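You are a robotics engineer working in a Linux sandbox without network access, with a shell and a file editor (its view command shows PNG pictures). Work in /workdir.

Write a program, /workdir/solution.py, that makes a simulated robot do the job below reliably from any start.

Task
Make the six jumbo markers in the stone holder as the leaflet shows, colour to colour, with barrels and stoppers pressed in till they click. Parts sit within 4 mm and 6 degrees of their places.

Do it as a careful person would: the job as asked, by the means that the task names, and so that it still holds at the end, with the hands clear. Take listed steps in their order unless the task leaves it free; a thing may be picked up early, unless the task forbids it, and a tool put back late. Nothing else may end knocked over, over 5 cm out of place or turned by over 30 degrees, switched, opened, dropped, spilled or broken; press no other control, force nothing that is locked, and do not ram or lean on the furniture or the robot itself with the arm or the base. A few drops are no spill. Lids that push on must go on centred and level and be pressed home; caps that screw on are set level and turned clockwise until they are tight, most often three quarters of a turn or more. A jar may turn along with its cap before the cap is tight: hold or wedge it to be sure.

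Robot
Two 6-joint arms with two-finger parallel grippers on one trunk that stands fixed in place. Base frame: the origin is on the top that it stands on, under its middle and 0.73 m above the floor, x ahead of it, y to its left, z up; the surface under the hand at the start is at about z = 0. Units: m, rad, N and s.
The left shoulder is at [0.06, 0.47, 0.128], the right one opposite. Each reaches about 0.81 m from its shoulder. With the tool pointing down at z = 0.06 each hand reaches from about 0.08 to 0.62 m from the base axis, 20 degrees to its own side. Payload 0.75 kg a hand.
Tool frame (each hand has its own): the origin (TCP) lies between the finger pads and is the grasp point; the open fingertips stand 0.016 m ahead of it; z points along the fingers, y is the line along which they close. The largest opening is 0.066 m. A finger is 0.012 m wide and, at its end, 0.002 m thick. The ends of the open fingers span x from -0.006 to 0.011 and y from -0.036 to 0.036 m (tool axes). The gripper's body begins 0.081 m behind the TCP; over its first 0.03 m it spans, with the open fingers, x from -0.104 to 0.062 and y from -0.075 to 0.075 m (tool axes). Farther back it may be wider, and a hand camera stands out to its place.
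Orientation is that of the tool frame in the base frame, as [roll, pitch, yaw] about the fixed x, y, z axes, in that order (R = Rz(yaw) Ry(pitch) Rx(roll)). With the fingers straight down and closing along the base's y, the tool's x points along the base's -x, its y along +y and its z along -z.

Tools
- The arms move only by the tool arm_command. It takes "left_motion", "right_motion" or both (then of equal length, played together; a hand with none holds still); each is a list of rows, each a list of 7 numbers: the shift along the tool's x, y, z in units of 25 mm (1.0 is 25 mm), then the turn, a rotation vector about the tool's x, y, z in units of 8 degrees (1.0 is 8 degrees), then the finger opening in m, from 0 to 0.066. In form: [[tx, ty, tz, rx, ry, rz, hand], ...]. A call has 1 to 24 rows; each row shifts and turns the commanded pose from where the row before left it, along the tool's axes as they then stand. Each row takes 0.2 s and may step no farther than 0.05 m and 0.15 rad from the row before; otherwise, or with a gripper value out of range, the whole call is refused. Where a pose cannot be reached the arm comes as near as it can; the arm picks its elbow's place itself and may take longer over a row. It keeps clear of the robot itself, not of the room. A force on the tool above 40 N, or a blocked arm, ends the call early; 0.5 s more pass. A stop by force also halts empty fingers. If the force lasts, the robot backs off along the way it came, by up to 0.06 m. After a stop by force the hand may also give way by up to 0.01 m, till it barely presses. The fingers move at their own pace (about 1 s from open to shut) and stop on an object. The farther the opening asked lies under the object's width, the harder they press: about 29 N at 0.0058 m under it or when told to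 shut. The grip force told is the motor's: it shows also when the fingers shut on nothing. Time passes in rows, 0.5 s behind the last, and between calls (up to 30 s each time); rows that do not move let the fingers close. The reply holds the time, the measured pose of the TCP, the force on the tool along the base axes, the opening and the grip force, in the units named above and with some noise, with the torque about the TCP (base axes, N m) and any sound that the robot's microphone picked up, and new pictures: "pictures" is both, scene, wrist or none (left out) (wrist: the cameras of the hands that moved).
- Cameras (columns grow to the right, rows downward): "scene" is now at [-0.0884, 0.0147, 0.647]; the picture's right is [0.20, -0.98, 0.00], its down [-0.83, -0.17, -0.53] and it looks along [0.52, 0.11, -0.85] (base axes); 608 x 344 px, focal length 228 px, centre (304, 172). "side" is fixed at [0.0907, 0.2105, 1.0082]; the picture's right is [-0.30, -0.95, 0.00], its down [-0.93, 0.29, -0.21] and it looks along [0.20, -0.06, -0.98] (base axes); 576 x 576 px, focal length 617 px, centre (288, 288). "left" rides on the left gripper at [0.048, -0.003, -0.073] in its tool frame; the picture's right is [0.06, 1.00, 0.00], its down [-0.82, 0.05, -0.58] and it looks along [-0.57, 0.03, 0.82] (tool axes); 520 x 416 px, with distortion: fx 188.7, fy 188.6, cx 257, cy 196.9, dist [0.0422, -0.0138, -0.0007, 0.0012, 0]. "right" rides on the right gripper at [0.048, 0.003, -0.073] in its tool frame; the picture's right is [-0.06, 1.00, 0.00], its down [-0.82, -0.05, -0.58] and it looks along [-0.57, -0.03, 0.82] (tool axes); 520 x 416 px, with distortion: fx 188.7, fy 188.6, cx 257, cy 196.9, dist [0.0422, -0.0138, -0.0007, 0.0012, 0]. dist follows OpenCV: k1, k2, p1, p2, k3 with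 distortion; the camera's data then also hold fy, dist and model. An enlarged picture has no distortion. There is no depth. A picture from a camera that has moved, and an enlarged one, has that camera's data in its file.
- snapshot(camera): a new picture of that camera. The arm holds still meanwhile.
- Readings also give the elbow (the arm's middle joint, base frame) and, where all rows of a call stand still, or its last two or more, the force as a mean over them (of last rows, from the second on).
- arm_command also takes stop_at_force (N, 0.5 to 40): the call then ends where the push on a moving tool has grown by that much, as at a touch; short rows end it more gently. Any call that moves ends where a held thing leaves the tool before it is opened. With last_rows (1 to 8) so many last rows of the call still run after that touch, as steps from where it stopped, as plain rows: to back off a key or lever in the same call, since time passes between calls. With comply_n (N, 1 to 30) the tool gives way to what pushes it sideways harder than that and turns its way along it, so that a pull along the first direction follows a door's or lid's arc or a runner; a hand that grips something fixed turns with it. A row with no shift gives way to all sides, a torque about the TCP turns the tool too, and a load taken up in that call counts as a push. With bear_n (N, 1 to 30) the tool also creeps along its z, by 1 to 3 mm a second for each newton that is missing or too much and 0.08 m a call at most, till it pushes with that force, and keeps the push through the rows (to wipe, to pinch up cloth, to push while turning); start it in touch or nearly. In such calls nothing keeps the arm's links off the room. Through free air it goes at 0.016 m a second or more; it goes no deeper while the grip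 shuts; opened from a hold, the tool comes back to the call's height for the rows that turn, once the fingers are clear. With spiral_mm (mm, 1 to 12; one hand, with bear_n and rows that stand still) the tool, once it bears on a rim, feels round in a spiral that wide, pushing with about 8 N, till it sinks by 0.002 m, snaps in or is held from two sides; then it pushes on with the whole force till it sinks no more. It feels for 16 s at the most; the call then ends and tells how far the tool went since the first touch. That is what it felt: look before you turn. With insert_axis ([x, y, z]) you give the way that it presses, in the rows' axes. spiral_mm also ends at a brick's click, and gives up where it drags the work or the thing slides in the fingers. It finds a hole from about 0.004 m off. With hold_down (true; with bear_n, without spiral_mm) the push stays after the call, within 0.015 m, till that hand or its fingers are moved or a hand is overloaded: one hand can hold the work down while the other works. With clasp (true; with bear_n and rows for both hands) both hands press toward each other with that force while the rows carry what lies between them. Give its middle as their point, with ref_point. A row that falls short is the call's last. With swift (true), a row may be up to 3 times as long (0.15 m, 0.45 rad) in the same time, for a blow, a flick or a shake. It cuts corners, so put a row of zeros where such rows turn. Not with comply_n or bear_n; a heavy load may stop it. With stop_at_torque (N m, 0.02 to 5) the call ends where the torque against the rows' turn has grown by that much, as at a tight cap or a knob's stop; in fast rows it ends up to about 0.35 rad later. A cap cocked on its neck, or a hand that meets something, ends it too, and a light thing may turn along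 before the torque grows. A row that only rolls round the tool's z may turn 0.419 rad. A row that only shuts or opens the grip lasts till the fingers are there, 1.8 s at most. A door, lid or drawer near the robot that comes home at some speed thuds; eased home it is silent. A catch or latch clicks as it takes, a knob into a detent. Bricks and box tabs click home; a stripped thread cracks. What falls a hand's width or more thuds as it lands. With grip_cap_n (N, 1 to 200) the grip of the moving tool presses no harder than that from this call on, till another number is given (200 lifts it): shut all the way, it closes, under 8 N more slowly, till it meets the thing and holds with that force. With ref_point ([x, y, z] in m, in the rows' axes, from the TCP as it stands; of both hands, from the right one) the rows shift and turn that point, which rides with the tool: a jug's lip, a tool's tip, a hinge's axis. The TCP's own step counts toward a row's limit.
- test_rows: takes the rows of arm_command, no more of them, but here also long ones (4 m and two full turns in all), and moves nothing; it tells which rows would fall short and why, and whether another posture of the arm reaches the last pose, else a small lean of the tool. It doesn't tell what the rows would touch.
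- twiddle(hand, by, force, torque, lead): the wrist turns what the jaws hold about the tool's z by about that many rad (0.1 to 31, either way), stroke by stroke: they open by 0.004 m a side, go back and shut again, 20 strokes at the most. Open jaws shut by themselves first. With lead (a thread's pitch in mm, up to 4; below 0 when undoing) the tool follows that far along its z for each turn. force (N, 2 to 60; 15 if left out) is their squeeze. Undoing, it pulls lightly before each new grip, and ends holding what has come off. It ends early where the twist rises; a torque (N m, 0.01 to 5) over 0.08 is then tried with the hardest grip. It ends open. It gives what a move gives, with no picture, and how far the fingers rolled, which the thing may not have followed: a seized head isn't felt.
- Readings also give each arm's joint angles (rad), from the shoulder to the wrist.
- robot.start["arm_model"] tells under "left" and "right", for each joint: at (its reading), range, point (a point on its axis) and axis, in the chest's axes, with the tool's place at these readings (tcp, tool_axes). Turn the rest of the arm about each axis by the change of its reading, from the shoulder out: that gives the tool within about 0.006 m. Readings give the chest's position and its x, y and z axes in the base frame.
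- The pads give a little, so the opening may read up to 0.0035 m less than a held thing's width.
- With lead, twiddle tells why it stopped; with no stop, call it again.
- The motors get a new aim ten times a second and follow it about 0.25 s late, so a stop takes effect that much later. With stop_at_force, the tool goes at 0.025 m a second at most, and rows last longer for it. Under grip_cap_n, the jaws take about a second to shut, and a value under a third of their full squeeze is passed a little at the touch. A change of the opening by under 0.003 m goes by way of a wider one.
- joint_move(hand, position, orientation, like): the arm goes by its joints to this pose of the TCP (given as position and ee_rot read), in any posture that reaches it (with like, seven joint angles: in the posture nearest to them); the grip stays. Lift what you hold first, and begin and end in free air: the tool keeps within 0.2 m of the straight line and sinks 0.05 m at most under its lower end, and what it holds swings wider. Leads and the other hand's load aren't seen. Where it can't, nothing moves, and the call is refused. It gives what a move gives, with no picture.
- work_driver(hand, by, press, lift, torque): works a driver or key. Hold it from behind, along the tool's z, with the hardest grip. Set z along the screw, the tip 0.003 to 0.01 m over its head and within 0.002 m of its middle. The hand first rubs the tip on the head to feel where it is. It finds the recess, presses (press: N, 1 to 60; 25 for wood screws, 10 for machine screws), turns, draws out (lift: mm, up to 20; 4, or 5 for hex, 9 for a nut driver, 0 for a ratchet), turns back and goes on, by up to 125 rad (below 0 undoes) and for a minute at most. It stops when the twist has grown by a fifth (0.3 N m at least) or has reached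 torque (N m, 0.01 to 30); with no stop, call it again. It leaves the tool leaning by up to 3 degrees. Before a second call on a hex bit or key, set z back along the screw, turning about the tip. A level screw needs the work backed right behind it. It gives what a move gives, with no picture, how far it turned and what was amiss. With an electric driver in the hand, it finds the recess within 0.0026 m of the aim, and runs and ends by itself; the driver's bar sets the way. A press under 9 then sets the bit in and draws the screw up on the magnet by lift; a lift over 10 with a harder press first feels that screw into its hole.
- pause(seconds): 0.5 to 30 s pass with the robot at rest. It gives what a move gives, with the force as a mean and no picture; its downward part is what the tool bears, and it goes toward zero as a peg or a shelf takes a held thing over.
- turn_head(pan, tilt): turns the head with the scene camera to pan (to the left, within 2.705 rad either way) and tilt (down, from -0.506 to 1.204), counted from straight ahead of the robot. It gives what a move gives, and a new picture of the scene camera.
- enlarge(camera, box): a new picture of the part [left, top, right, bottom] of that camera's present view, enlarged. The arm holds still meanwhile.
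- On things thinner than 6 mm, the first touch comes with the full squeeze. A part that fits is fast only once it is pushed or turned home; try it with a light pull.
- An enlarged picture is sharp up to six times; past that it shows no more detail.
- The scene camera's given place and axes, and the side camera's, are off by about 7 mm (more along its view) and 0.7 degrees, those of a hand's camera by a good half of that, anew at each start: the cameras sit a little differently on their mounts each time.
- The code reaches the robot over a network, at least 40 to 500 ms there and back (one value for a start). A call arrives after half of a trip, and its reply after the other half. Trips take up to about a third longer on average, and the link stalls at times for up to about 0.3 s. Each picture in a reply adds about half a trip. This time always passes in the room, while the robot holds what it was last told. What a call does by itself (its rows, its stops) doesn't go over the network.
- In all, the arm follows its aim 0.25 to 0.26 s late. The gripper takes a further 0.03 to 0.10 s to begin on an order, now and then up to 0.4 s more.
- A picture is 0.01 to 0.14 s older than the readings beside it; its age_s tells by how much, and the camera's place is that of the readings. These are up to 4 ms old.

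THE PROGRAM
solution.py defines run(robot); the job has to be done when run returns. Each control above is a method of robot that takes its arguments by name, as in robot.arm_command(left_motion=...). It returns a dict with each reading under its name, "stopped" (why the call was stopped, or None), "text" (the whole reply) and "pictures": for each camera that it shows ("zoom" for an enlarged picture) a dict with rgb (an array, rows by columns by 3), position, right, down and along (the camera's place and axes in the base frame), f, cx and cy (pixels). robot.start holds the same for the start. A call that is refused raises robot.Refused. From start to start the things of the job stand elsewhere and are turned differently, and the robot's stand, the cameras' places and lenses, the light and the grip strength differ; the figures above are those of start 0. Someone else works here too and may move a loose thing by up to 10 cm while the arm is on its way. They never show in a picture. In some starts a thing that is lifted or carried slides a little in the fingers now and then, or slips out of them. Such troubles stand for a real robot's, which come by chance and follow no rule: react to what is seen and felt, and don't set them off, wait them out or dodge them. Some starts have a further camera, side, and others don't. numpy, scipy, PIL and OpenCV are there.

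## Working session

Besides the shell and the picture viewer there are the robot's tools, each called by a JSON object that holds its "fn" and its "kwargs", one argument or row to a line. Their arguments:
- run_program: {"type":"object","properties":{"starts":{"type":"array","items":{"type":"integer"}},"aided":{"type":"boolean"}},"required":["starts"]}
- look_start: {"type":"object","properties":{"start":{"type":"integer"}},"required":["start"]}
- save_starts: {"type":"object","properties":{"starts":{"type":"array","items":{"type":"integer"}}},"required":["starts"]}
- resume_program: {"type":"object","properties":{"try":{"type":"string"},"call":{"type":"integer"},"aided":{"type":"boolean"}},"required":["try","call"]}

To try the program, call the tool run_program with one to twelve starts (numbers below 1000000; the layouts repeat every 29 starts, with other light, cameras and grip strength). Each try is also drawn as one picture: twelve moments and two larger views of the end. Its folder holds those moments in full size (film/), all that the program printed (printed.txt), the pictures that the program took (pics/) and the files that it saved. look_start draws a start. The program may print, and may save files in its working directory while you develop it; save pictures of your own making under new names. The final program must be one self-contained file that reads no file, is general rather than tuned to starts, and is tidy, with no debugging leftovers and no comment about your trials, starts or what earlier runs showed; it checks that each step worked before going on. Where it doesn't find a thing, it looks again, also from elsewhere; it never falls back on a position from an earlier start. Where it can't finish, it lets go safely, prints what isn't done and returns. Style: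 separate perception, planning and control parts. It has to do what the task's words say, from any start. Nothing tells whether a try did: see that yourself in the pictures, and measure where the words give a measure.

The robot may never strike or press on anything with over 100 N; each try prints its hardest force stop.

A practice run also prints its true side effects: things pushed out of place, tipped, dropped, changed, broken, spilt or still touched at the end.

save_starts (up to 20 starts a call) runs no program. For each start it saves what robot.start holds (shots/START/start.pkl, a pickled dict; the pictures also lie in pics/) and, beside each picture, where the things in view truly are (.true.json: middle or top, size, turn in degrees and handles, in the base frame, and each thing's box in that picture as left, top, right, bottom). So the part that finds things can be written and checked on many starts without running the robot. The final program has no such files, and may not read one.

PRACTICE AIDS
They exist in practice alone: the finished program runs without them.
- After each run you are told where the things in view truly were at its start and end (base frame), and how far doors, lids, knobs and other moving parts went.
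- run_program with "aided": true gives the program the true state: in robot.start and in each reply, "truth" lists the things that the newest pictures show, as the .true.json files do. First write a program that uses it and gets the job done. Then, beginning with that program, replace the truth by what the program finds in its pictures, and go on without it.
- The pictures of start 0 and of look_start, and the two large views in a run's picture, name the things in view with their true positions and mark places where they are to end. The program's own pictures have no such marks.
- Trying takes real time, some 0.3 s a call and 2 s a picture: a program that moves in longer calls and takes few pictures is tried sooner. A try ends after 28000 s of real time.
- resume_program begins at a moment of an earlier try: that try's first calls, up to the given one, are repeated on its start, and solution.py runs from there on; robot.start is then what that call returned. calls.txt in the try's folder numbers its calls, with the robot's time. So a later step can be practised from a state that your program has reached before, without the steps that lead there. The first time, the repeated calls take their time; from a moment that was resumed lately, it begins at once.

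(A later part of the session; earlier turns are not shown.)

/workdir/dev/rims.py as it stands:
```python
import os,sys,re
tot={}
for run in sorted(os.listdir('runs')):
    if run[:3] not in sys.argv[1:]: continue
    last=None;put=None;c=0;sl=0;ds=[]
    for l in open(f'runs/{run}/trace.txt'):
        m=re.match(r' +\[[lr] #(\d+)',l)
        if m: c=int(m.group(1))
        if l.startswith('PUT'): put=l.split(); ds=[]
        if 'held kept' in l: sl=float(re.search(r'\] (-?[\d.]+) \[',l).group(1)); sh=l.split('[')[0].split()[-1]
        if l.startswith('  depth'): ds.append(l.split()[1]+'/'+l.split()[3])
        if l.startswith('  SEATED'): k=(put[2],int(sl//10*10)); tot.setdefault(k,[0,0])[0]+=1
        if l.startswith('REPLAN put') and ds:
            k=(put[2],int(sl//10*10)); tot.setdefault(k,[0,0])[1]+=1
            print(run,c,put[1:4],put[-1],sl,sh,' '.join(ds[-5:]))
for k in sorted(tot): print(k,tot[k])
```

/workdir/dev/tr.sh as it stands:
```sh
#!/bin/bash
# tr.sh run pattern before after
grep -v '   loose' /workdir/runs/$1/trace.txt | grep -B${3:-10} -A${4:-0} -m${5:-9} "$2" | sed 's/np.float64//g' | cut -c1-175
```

```bash
cd /workdir; export OMP_NUM_THREADS=1 OPENBLAS_NUM_THREADS=1; python3 dev/summ.py $(ls runs | grep ^029) | grep -v '   barr\|   ink' | cut -c1-400; python3 dev/rims.py 029; dev/tr.sh 029_start2044 "TROUBLE" 22 0
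```

```text
029_start2044
   stop re:s d8 f6 z152.6 r3 | or:s d7 f3 z153.3 | ye:s d10 f5 z152.6 r1 | gr:s d9 f7 z151.5 r1 | bl:s d9 f4 z152.5 r1 | pu:s d10 f6 z152.9 r1
    #707 REPLAN put feeler 0.0; #716 REPLAN put; #716 TROUBLE the right arm stopped: stopped in row 1 (right hand): the arm ; #748 HEARD snap stops so far: 1; #793 HEARD snap stops so far: 1; #837 HEARD snap stops so far: 1; #858 relay blue stopper; #922 HEARD snap stops so far: 1; #944 relay purple stopper; #1006 HEARD snap stops so far: 1
029_start2046
   stop re:s d8 f4 z152.5 | or:s d9 f4 z152.6 | ye:s d10 f1 z153.2 | gr:s d9 f5 z152.6 | bl:s d9 f5 z152.8 r2 | pu:s d9 f4 z152.2
    
029_start3000
   stop re:s d9 f3 z152.7 | or:s d9 f6 z152.8 | ye:s d9 f4 z152.6 r1 | gr:s d8 f3 z151.8 | bl:s d9 f6 z152.4 | pu:s d9 f6 z152.4 r1
    
029_start3002
   stop re:s d9 f6 z152.7 | or:s d9 f5 z152.8 | ye:s d8 f2 z152.6 | gr:s d10 f12 z152.1 | bl:s d8 f2 z152.9 | pu:s d9 f2 z152.5
    #323 relay red ink; #418 relay orange ink; #463 relay orange ink
029_start3004
   stop re:s d9 f8 z152.0 | or:s d10 f6 z152.6 | ye:s d9 f5 z153.3 | gr:s d9 f2 z152.5 | bl:s d10 f5 z153.0 r1 | pu:s d8 f7 z152.4
    #375 relay orange ink; #663 relay red stopper
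029_start3005
   stop re:s d9 f4 z152.4 | or:s d9 f5 z152.7 r1 | ye:s d9 f6 z152.7 r2 | gr:s d9 f5 z151.8 | bl:s d9 f6 z152.3 | pu:s d9 f7 z152.4
    
029_start3006
   stop re:s d9 f4 z152.7 r1 | or:s d9 f9 z152.3 | ye:s d9 f2 z151.9 r1 | gr:s d9 f6 z152.7 r1 | bl:s d9 f5 z152.4 r2 | pu:s d9 f8 z152.6 r1
    #833 relay purple stopper
029_start3007
   stop re:s d9 f2 z152.6 r2 | or:s d9 f4 z152.9 | ye:sPs d9 f5 z152.2 r2 | gr:s d9 f6 z152.1 | bl:s d9 f2 z152.7 | pu:s d9 f4 z152.4
    #363 TROUBLE the red ink core does not show in its place ; #370 SEEK red ink core [0.3  0.17 0.19]; #621 TROUBLE the red stopper is not where it was ; #648 relay red stopper
029_start3008
   stop re:s d9 f5 z152.6 r1 | or:s d9 f4 z152.8 | ye:s d10 f5 z152.4 r1 | gr:s d8 f6 z152.2 r1 | bl:s d9 f2 z151.9 r1 | pu:s d8 f1 z152.1 r1
    #562 TROUBLE the purple ink core does not show in its place ; #569 SEEK purple ink core [0.33 0.16 0.19]
029_start3009
   stop re:s d9 f3 z151.9 | or:s d9 f4 z152.4 r2 | ye:s d9 f4 z153.0 | gr:s d8 f4 z152.4 | bl:s d8 f3 z152.8 r1 | pu:s d8 f9 z152.0 r1
    #843 REPLAN put feeler 0.0
029_start3010
   stop re:s d8 f4 z152.0 | or:s d8 f2 z152.2 r1 | ye:s d9 f6 z153.2 | gr:s d9 f9 z152.0 | bl:s d10 f6 z152.8 r1 | pu:s d8 f6 z151.8
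    
029_start3011
   stop re:s d9 f6 z152.6 r1 | or:s d9 f4 z152.8 r1 | ye:s d10 f9 z152.6 | gr:s d9 f4 z151.8 r1 | bl:s d9 f4 z152.2 | pu:s d9 f7 z152.6
    #652 relay orange stopper; #830 relay blue stopper
029_start2044 707 ['orange', 'stopper', 'right'] final 62.86 0.88 -1.0/0.5 -0.8/3.8 -0.9/4.1 -0.7/6.6
029_start2044 716 ['orange', 'stopper', 'right'] final 62.86 0.88 -1.0/0.5 -0.8/3.8 -0.9/4.1 -0.7/6.6
029_start3009 843 ['purple', 'stopper', 'left'] final 35.83 0.69 -1.2/0.0 -0.0/3.3 0.1/5.6 0.3/8.7
('barrel', 10) [72, 0]
('ink', 20) [13, 0]
('ink', 30) [47, 0]
('ink', 40) [10, 0]
('stopper', 10) [7, 0]
('stopper', 20) [42, 0]
('stopper', 30) [13, 1]
('stopper', 40) [5, 0]
('stopper', 50) [4, 0]
('stopper', 60) [1, 2]
      [r #702 t=758.2 n=1 p=[214.2 139.1 169.4] e=[ 1.43 -1.47  7.54] a=0.9 f=[0.1 1.  2.4] w=17.6]  
      [r #703 t=759.1 n=1 p=[213.9 139.1 166.8] e=[ 0.88 -0.22  6.94] a=1.0 f=[0.7 2.7 2.9] w=17.6]  
  lowered 3 [ 0.55 -1.44  0.45]
  depth -1.0 push 0.5 tip [-0.54  1.42  1.05] top [-0.65  1.23  1.04]
      [r #704 t=760.2 n=1 p=[214.  139.1 166.5] e=[0.71 0.45 9.64] a=1.2 f=[-0.3 -0.9  6.2] w=17.6]  
  depth -0.8 push 3.8 tip [-0.39  1.53  0.8 ] top [-0.55  1.26  0.79]
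      [r #705 t=761.0 n=1 p=[214.  139.1 166.6] e=[ 0.39  1.79 12.69] a=1.7 f=[0.7 2.  6.5] w=17.6]  
  depth -0.9 push 4.1 tip [-0.38  1.65  0.93] top [-0.54  1.28  0.92]
      [r #706 t=761.9 n=1 p=[213.9 138.9 166.4] e=[-0.03  3.09 15.4 ] a=2.0 f=[0.4 6.3 9. ] w=17.6]  
  depth -0.7 push 6.6 tip [-0.49  1.42  0.72] top [-0.65  1.08  0.71]
      [r #707 t=763.2 n=3 p=[213.5 137.4 158.3] e=[ 0.48 -1.92 -1.16] a=0.5 f=[-0.4 -7.3 -1.1] w=17.6]  heard: snap
REPLAN put feeler 0.0
      [r #708 t=764.1 n=1 p=[213.4 138.9 158.4] e=[ -0.35  -3.33 -15.06] a=1.8 f=[-0.7 -8.8 -7. ] w=17.6]  
      [r #709 t=765.0 n=1 p=[213.4 138.8 158.6] e=[ -0.42  -2.38 -26.86] a=2.6 f=[  0.6  -1.5 -10.1] w=17.2]  
      [r #710 t=765.9 n=1 p=[213.5 138.6 160.3] e=[ -0.39  -1.6  -37.16] a=3.7 f=[  1.1   3.2 -11.2] w=17.2]  
      [r #711 t=766.8 n=1 p=[213.  138.5 161.6] e=[ -0.89  -0.86 -47.86] a=4.5 f=[  1.2   7.2 -14.7] w=17.2]  
      [r #712 t=767.6 n=1 p=[212.9 138.6 163.9] e=[ -1.34   0.01 -57.56] a=5.3 f=[  2.1  11.8 -16.7] w=17.8]  
      [r #713 t=768.5 n=1 p=[212.1 140.8 171.5] e=[ -2.56   3.05 -61.96] a=5.7 f=[  0.8  16.4 -13.3] w=17.8]  
      [r #714 t=769.5 n=1 p=[211.6 142.3 177.2] e=[ -4.04   6.93 -68.26] a=6.3 f=[  2.1  23.7 -13.6] w=17.8]  heard: pop
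      [r #715 t=770.4 n=1 p=[215.3 141.3 180.5] e=[ -1.67   9.36 -76.96] a=7.2 f=[  3.2  29.3 -14.7] w=17.8]  
      [r #716 t=771.6 n=1 p=[215.5 140.9 187. ] e=[ -0.21  11.69 -82.46] a=7.2 f=[0.6 2.6 1.4] w=17.8] stopped in row 1 (right hand): the arm was blocked; the commanded pose i
REPLAN put
TROUBLE the right arm stopped: stopped in row 1 (right hand): the arm was blocked; the commanded pose is now the measured one 
```

```bash
cd /workdir; dev/tr.sh 029_start3007 "TROUBLE the red ink" 9 0; dev/tr.sh 029_start3008 "TROUBLE" 9 0;  dev/tr.sh 029_start3007 "TROUBLE the red stopper" 14 0
```

```text
  depth 29.8 push -2.5 tip [ -0.3   -2.29 -29.76] top [  1.65   1.26 -29.79]
      [r #359 t=378.6 n=1 p=[285.  178.9 171.3] e=[  2.26   0.86 -20.57] a=1.9 f=[ 5.1 14.   1.2] w=10.6]  
  depth 35.6 push -1.3 tip [ -0.32  -2.58 -35.55] top [  1.55   0.81 -35.58]
      [r #360 t=379.5 n=1 p=[284.9 178.7 171.2] e=[  1.71   1.06 -19.87] a=1.9 f=[ 4.1 14.   0.6] w=10.6]  
      [r #361 t=380.5 n=1 p=[284.7 178.  170.9] e=[  1.51   0.36 -20.17] a=2.1 f=[ 1.   4.2 -1.1] w=27.3]  
      [r #362 t=381.8 n=2 p=[286.1 178.4 254.4] e=[ 2.91  0.76 -6.22] a=1.2 f=[ -4.1 -12.3  -3.9] w=27.3]  
  LOOK #363 right span 0.006
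    locate holder 0 0.0 [0. 0. 0.] [0. 0. 0.] 1
    measure red barrel 0 0.0 [-0. -0.  0.] [ 0.   -0.02  1.  ]
TROUBLE the red ink core does not show in its place 
  depth 32.9 push -0.9 tip [ -0.72  -1.66 -32.91] top [  1.26   1.14 -32.91]
      [r #558 t=638.0 n=1 p=[331.2 146.8 165. ] e=[  0.56  -0.64 -14.97] a=1.9 f=[3.  7.8 1.6] w=11.0]  
  depth 36.0 push -0.4 tip [ -0.89  -1.71 -36.  ] top [  1.06   1.02 -36.01]
      [r #559 t=638.9 n=1 p=[331.1 146.8 165. ] e=[  0.35  -0.22 -16.87] a=1.9 f=[-0.7 -0.8 -2.4] w=11.0]  
      [r #560 t=640.1 n=1 p=[331.  146.8 165.2] e=[  0.25  -0.22 -16.67] a=1.9 f=[-0.1  1.6 -0.9] w=26.8]  
      [r #561 t=641.3 n=2 p=[329.8 147.5 247.2] e=[-0.95  0.48 -6.43] a=1.0 f=[-4.5 -9.1 -1.8] w=26.8]  
  LOOK #562 right span 0.006
    locate holder 0 0.0 [0. 0. 0.] [0. 0. 0.] 1
    measure purple barrel 0 0.0 [-0. -0.  0.] [-0.   -0.02  1.  ]
TROUBLE the purple ink core does not show in its place 
  offset right [ 6.65 -2.83  0.82] [-0.42 -0.47 -2.18]
    measure red stopper 64 1.0 [ 0.04 -0.45  0.42] [-0. -0.  1.]
  eased [0.5 0.5] 5.162016373625499 3.1130331689001047
      [r #616 t=648.8 n=1 p=[ 268.4 -334.7   51.7] e=[-4.14  0.87  2.89] a=0.4 f=[-3.6 -0.3  1.4] w=33.8]  
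      [r #617 t=649.8 n=1 p=[ 274.7 -334.9   43.5] e=[-1.44  1.    1.57] a=0.6 f=[-0.9 -0.2  2.8] w=33.8]  
      [r #618 t=650.6 n=1 p=[ 275.3 -335.7   42.9] e=[1.36 0.39 3.4 ] a=0.4 f=[ 1.8 -0.6  1.7] w=33.8]  
      [r #619 t=651.5 n=1 p=[ 272.9 -335.6   40.6] e=[ 1.74 -0.07  3.18] a=0.6 f=[ 1.8 -0.6  2.1] w=33.8]  
      [r #620 t=652.4 n=1 p=[ 271.6 -334.8   39.1] e=[0.81 0.46 3.68] a=0.6 f=[ 1.1 -0.4  2.3] w=33.8]  
  lowered 0 [ 0.55 -0.26  0.01]
  LOOK #621 right span 0.006
    locate core rack 58 0.94 [ 0.21 -0.11  0.81] [ 0.19 -0.11  0.02] 1
  offset right [ 6.87 -2.88  1.88] [-0.36 -0.67 -2.26]
    measure red stopper 48 0.71 [ 0.01  1.39 -0.65] [0. 0. 1.]
  found red stopper 0.55 [0.55, 0.47, 0.4, 0.38, 0.36, 0.34, 0.34, 0.31]
TROUBLE the red stopper is not where it was 
```

```bash
cd /workdir; awk '/#672 /{p=1} p{print} /#752/{exit}' runs/029_start2044/trace.txt | grep -v '   loose\|offset\|  found\|  block' | sed 's/np.float64//g' | cut -c1-150 | awk '/#703/{s=1} /#716/{s=0} !s'; export OMP_NUM_THREADS=1; grep -n "LOOK #7[0-4]\|SURVEY #7" runs/029_start2044/trace.txt
```

```text
      [r #672 t=723.9 n=1 p=[ 360.1 -231.4   18.8] e=[-0.64  2.33  3.1 ] a=0.8 f=[-1.7 -0.6  1.6] w=17.6]  
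  took orange stopper [-2.75 -0.19  9.25] 60.97689256776318 [-0.87  0.01 -0.49]
PUT orange stopper right 2.8 final
      [r #673 t=727.0 n=12 p=[ 411.7 -212.   331.9] e=[ -0.12   2.77 -12.19] a=1.5 f=[ 0.6  0.7 -1.7] w=17.6]  
      [r #674 t=732.5 n=26 p=[213.2  79.3 344.7] e=[ 30.95 -12.87 -13.64] a=9.6 f=[0.8 8.4 3.1] w=17.6]  
      [r #675 t=733.5 n=26 p=[180.5  96.9 346.2] e=[ -1.75   4.73 -12.14] a=1.4 f=[-0.5  9.7  2.5] w=17.6]  
      [r #676 t=735.5 n=6 p=[182.6  90.4 213.7] e=[ 0.35 -1.77  5.36] a=0.8 f=[-0.5  1.8  2. ] w=17.6]  
  LOOK #677 right span 0.016
    held kept orange stopper 63 0.86 [-2.59  0.01  9.11] 62.59 [16.05 -0.16 18.78]
    locate holder 328 0.82 [-3.05  0.41 -2.86] [ 0.37 -0.35 -1.28] 1
      [r #678 t=737.4 n=3 p=[217.9 134.4 210.9] e=[-0.74 -3.77 -2.81] a=0.6 f=[-0.3 -7.  -0.7] w=17.6]  
      [r #679 t=738.3 n=1 p=[218.  137.  209.2] e=[-0.64 -1.17  6.19] a=0.8 f=[-0.3  0.6  2.7] w=17.6]  
  LOOK #680 right span 0.006
    held kept orange stopper 64 0.88 [-2.6   0.01  9.2 ] 62.86 [16.09 -0.15 18.78]
    locate holder 202 0.89 [3.03 0.09 2.07] [ 0.01  0.22 -0.11] 1
    measure orange barrel 78 1.0 [-0.67 -0.44  0.13] [-0.   -0.01  1.  ]
      [r #681 t=739.9 n=1 p=[215.5 138.3 189.6] e=[-0.2  -0.31  5.82] a=0.8 f=[0.1 1.1 2.6] w=17.6]  
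      [r #682 t=740.7 n=1 p=[214.3 137.9 181.8] e=[-0.71  0.07  6.51] a=0.7 f=[-0.2  1.4  2.7] w=17.6]  
      [r #683 t=741.7 n=1 p=[214.2 138.  178.3] e=[-0.98  0.38  7.19] a=0.6 f=[-0.2  1.   2.6] w=17.6]  
      [r #684 t=742.6 n=1 p=[213.8 138.4 175.6] e=[-1.62  1.04  6.73] a=0.6 f=[0.1 1.9 2.5] w=17.6]  
      [r #685 t=743.5 n=1 p=[214.1 136.7 171.2] e=[-2.11  0.17  4.33] a=0.5 f=[-0.4  2.8  2. ] w=17.6]  
  lowered 0 [0.58 0.86 3.04]
  LOOK #686 right span 0.006
    held kept orange stopper 64 0.88 [-2.6   0.01  9.2 ] 62.86 [16.09 -0.15 18.78]
    locate holder 173 0.69 [ 0.82 -1.85  0.45] [0.25 0.61 0.03] 1
    measure orange barrel 64 0.85 [ 0.55 -1.22 -0.18] [ 0.   -0.02  1.  ]
      [r #687 t=745.0 n=1 p=[214.8 136.6 168.6] e=[-1.91 -1.22  3.81] a=0.3 f=[-0.3 -2.7  2.2] w=17.6]  
  lowered 0 [-0.11  1.63 -1.14]
      [r #688 t=745.9 n=1 p=[214.6 137.3 171.7] e=[ -2.06  -1.33 -17.09] a=1.8 f=[ 0.5  0.1 -3.5] w=17.6]  
      [r #689 t=746.8 n=1 p=[214.5 138.6 174.7] e=[ -2.32  -1.54 -11.88] a=1.3 f=[ 0.4 -1.8 -2.8] w=17.6]  
      [r #690 t=747.7 n=1 p=[215.  139.  176.4] e=[-1.97 -1.22 -6.28] a=0.9 f=[-0.2 -0.7 -0.7] w=17.6]  
      [r #691 t=748.6 n=1 p=[215.2 140.2 178.4] e=[-1.64  0.19  0.57] a=0.4 f=[0.4 0.4 0.8] w=17.6]  
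      [r #692 t=749.4 n=1 p=[215.2 139.  174.8] e=[-1.21  0.7   2.97] a=0.4 f=[-0.3  4.1  2.2] w=17.6]  
      [r #693 t=750.3 n=1 p=[215.3 139.3 174.6] e=[-0.85  1.42  6.82] a=0.7 f=[-0.1  1.2  2.1] w=17.6]  
      [r #694 t=751.2 n=1 p=[215.4 137.2 169.5] e=[-0.16  0.53  5.69] a=0.7 f=[-0.4  0.3  2.6] w=17.6]  
      [r #695 t=752.0 n=1 p=[215.4 136.9 168.3] e=[ 0.53 -0.52  6.49] a=0.7 f=[-0.9  0.5  2.9] w=17.6]  
  lowered 1 [-0.76  1.13 -0.9 ]
      [r #696 t=752.9 n=1 p=[213.9 136.2 167.6] e=[ -0.59  -1.79 -18.21] a=1.8 f=[ 1.1  0.4 -4. ] w=17.6]  
  lowered 2 [0.84 2.79 0.07]
      [r #697 t=753.8 n=1 p=[214.  137.6 192.3] e=[ -0.91  -1.78 -17.51] a=1.9 f=[ 0.1  1.3 -3.8] w=17.6]  
      [r #698 t=754.7 n=1 p=[217.8 137.6 192.9] e=[ 2.47 -1.31 -3.09] a=1.0 f=[0.  7.  0.2] w=17.6]  
      [r #699 t=755.5 n=1 p=[214.1 137.2 186.8] e=[ 1.71 -2.    4.82] a=0.6 f=[-0.3  1.9  2.5] w=17.6]  
      [r #700 t=756.4 n=1 p=[214.3 136.3 179.1] e=[ 1.7  -3.34  7.8 ] a=0.9 f=[-0.9  0.3  2.4] w=17.6]  
      [r #701 t=757.3 n=1 p=[214.4 138.4 172.6] e=[ 1.66 -2.51  7.81] a=0.9 f=[0.4 1.2 2.2] w=17.6]  
      [r #702 t=758.2 n=1 p=[214.2 139.1 169.4] e=[ 1.43 -1.47  7.54] a=0.9 f=[0.1 1.  2.4] w=17.6]  
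      [r #716 t=771.6 n=1 p=[215.5 140.9 187. ] e=[ -0.21  11.69 -82.46] a=7.2 f=[0.6 2.6 1.4] w=17.8] stopped in row 1 (right hand): the arm was bloc
REPLAN put
TROUBLE the right arm stopped: stopped in row 1 (right hand): the arm was blocked; the commanded pose is now the measured one 
      [r #717 t=772.9 n=3 p=[215.1 141.9 246.3] e=[ -0.4    1.   -17.45] a=1.8 f=[ 0.3  1.1 -3.9] w=17.8]  stops so far: 1
      [r #718 t=778.1 n=23 p=[ 341.9 -476.6  261.1] e=[ 2.6  -0.78 -1.84] a=1.0 f=[ 4.1 -0.4  2.1] w=17.8]  stops so far: 1
SURVEY #723
PUT orange stopper right 3.5 final
      [r #724 t=787.6 n=23 p=[182.   84.1 260. ] e=[-0.88 -4.22 -2.02] a=0.9 f=[-0.3 -6.2 -1.2] w=17.8]  stops so far: 1
      [r #725 t=788.7 n=2 p=[184.7  86.3 213. ] e=[ 1.82 -2.02  5.31] a=0.4 f=[-0.3  0.8  2.4] w=17.8]  stops so far: 1
  LOOK #726 right span 0.016
    held kept orange stopper 30 0.42 [-2.08  0.01  9.2 ] 61.88 [16.43  0.35 19.1 ]
    held moved orange stopper 26 0.39 [-0.84 -1.76  4.55] 53.14 [15.95 -2.4  17.14]
    locate holder 244 0.66 [-5.3   2.49 -2.04] [ 0.12 -0.86 -1.27] 1
      [r #727 t=791.4 n=5 p=[219.5 131.7 211.6] e=[-0.89 -3.28 -1.38] a=0.5 f=[-1.1 -6.5  0. ] w=17.8]  stops so far: 1
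      [r #728 t=792.3 n=1 p=[219.7 134.9 207.6] e=[-0.69 -0.08  4.88] a=0.5 f=[-0.5  1.1  2.7] w=17.8]  stops so far: 1
  LOOK #729 right span 0.006
    held kept orange stopper 30 0.41 [-1.74 -0.12  8.47] 61.26 [16.67  0.5  18.56]
    held moved orange stopper 24 0.38 [ 9.8   0.29 15.88] -105.45 [-10.45   0.08  10.29]
    locate holder 139 0.59 [ 3.29 -1.47  1.28] [ 0.7   0.74 -0.21] 1
    measure orange barrel 17 0.21 [2.15 2.1  0.13] [ 0.02 -0.    1.  ]
      [r #730 t=794.2 n=1 p=[217.9 138.4 188.5] e=[-0.18  0.81  4.  ] a=0.7 f=[0.3 0.1 1.6] w=17.8]  stops so far: 1
      [r #731 t=795.1 n=1 p=[218.8 137.4 180.7] e=[1.1  0.04 4.  ] a=0.2 f=[0.1 0.2 2.1] w=17.8]  stops so far: 1
      [r #732 t=796.0 n=1 p=[218.7 137.7 176.8] e=[ 2.66 -0.35  3.59] a=0.2 f=[-0.4  0.2  2.8] w=17.8]  stops so far: 1
      [r #733 t=796.9 n=1 p=[217.  138.4 175.6] e=[ 2.52 -0.12  4.39] a=0.1 f=[0.2 1.  2.6] w=17.8]  stops so far: 1
      [r #734 t=797.8 n=1 p=[216.9 138.7 175.6] e=[2.42 0.27 6.39] a=0.4 f=[ 0.7 -0.8  3.6] w=17.8]  stops so far: 1
      [r #735 t=798.7 n=1 p=[216.7 138.9 175.6] e=[2.21 0.76 8.39] a=0.6 f=[0.3 1.  5. ] w=17.8]  stops so far: 1
      [r #736 t=799.6 n=1 p=[216.6 138.3 173.8] e=[2.05 0.58 8.59] a=0.5 f=[0.7 0.5 4.4] w=17.8]  stops so far: 1
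  lowered 0 [ 0.28 -0.24  0.51]
  LOOK #737 right span 0.006
    held kept orange stopper 33 0.46 [-1.74 -0.12  8.47] 61.26 [16.66  0.5  18.56]
    held moved orange stopper 36 0.5 [-2.05 -0.03  8.82] 60.94 [16.3   0.63 19.01]
    locate holder 186 0.58 [-0.12 -1.31  0.66] [-0.08  0.23  0.03] 1
    measure orange barrel 50 0.45 [0.13 0.06 0.27] [ 0.   -0.01  1.  ]
      [r #738 t=801.4 n=1 p=[216.6 139.3 170.6] e=[1.6  0.52 8.86] a=0.6 f=[-1.1 -0.8  5. ] w=17.8]  stops so far: 1
      [r #739 t=802.2 n=1 p=[216.6 139.8 170.5] e=[ 1.37  0.95 10.76] a=0.8 f=[-1.4  1.   5.4] w=17.8]  stops so far: 1
      [r #740 t=803.1 n=1 p=[216.6 140.  170.1] e=[ 1.16  1.35 12.36] a=1.0 f=[0.5 1.4 6.1] w=17.8]  stops so far: 1
      [r #741 t=804.0 n=1 p=[216.6 140.3 170. ] e=[ 0.96  2.   14.26] a=1.2 f=[0.  0.6 7.5] w=17.8]  stops so far: 1
      [r #742 t=804.9 n=1 p=[216.5 140.  169.1] e=[ 0.54  2.69 15.36] a=1.3 f=[0.  1.5 8.3] w=17.8]  stops so far: 1
      [r #743 t=805.7 n=1 p=[216.5 140.2 168.9] e=[ 0.33  3.3  17.16] a=1.5 f=[-0.5  0.4  8.3] w=17.5]  stops so far: 1
      [r #744 t=806.6 n=1 p=[216.4 139.3 167.6] e=[-0.15  3.42 17.86] a=1.7 f=[-0.3  5.4  9.7] w=17.5]  stops so far: 1
  lowered 0 [ 0.49 -0.33 -0.28]
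  depth -1.8 push 1.4 tip [-0.49  0.31  1.78] top [-0.73  0.01  1.77]
      [r #745 t=807.5 n=1 p=[216.5 139.3 167.6] e=[-0.29  3.54 20.86] a=1.9 f=[-1.   1.4  9.6] w=17.5]  stops so far: 1
  depth -1.8 push 1.3 tip [-0.38  0.39  1.8 ] top [-0.63  0.03  1.79]
      [r #746 t=808.3 n=1 p=[216.6 139.6 167.5] e=[-0.38  4.   23.76] a=2.2 f=[-0.5  0.9 11.4] w=17.5]  stops so far: 1
  depth -1.7 push 3.1 tip [-0.24  0.82  1.74] top [-0.53  0.36  1.73]
      [r #747 t=809.2 n=1 p=[216.5 138.8 162. ] e=[-0.66  4.03 21.17] a=2.2 f=[-0.3  2.3  9.7] w=17.5]  stops so far: 1
  depth 3.8 push 1.4 tip [-0.45 -0.08 -3.8 ] top [-0.64 -0.47 -3.81]
      [r #748 t=810.1 n=1 p=[216.6 139.2 158.4] e=[-0.8   4.27 20.57] a=2.2 f=[0.1 1.9 9.2] w=17.5]  heard: snap stops so far: 1
  depth 7.4 push 0.9 tip [-0.37  0.33 -7.4 ] top [-0.55 -0.07 -7.42]
      [r #749 t=811.0 n=1 p=[216.7 139.2 158.2] e=[-0.46  4.43 20.97] a=2.3 f=[0.5 3.4 9.3] w=17.5]  stops so far: 1
      [r #750 t=812.0 n=1 p=[216.4 136.  143.7] e=[-0.76  1.23  6.47] a=0.7 f=[-0.8  0.8  1.9] w=33.5]  stops so far: 1
      [r #751 t=812.9 n=1 p=[215.8 136.7 159.3] e=[ -1.36   1.93 -17.31] a=2.0 f=[ 0.8  1.  -3.7] w=33.5]  stops so far: 1
  LOOK #752 right span 0.006
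207:  LOOK #70 left span 0.006
1598:SURVEY #723
1651:  LOOK #726 right span 0.016
1658:  LOOK #729 right span 0.006
1672:  LOOK #737 right span 0.006
```

```bash
cd /workdir; ls; wc -l src/*.py
```

```text
__pycache__
dev
old
pics
runs
shots
solution.py
src
start0
   102 src/a_geom.py
   235 src/b_model.py
   398 src/c_vision.py
   250 src/d1_survey.py
   189 src/d2_eye.py
   370 src/e_plan.py
   140 src/f_arm.py
   279 src/g_hand.py
   178 src/h_job.py
  2141 total
```

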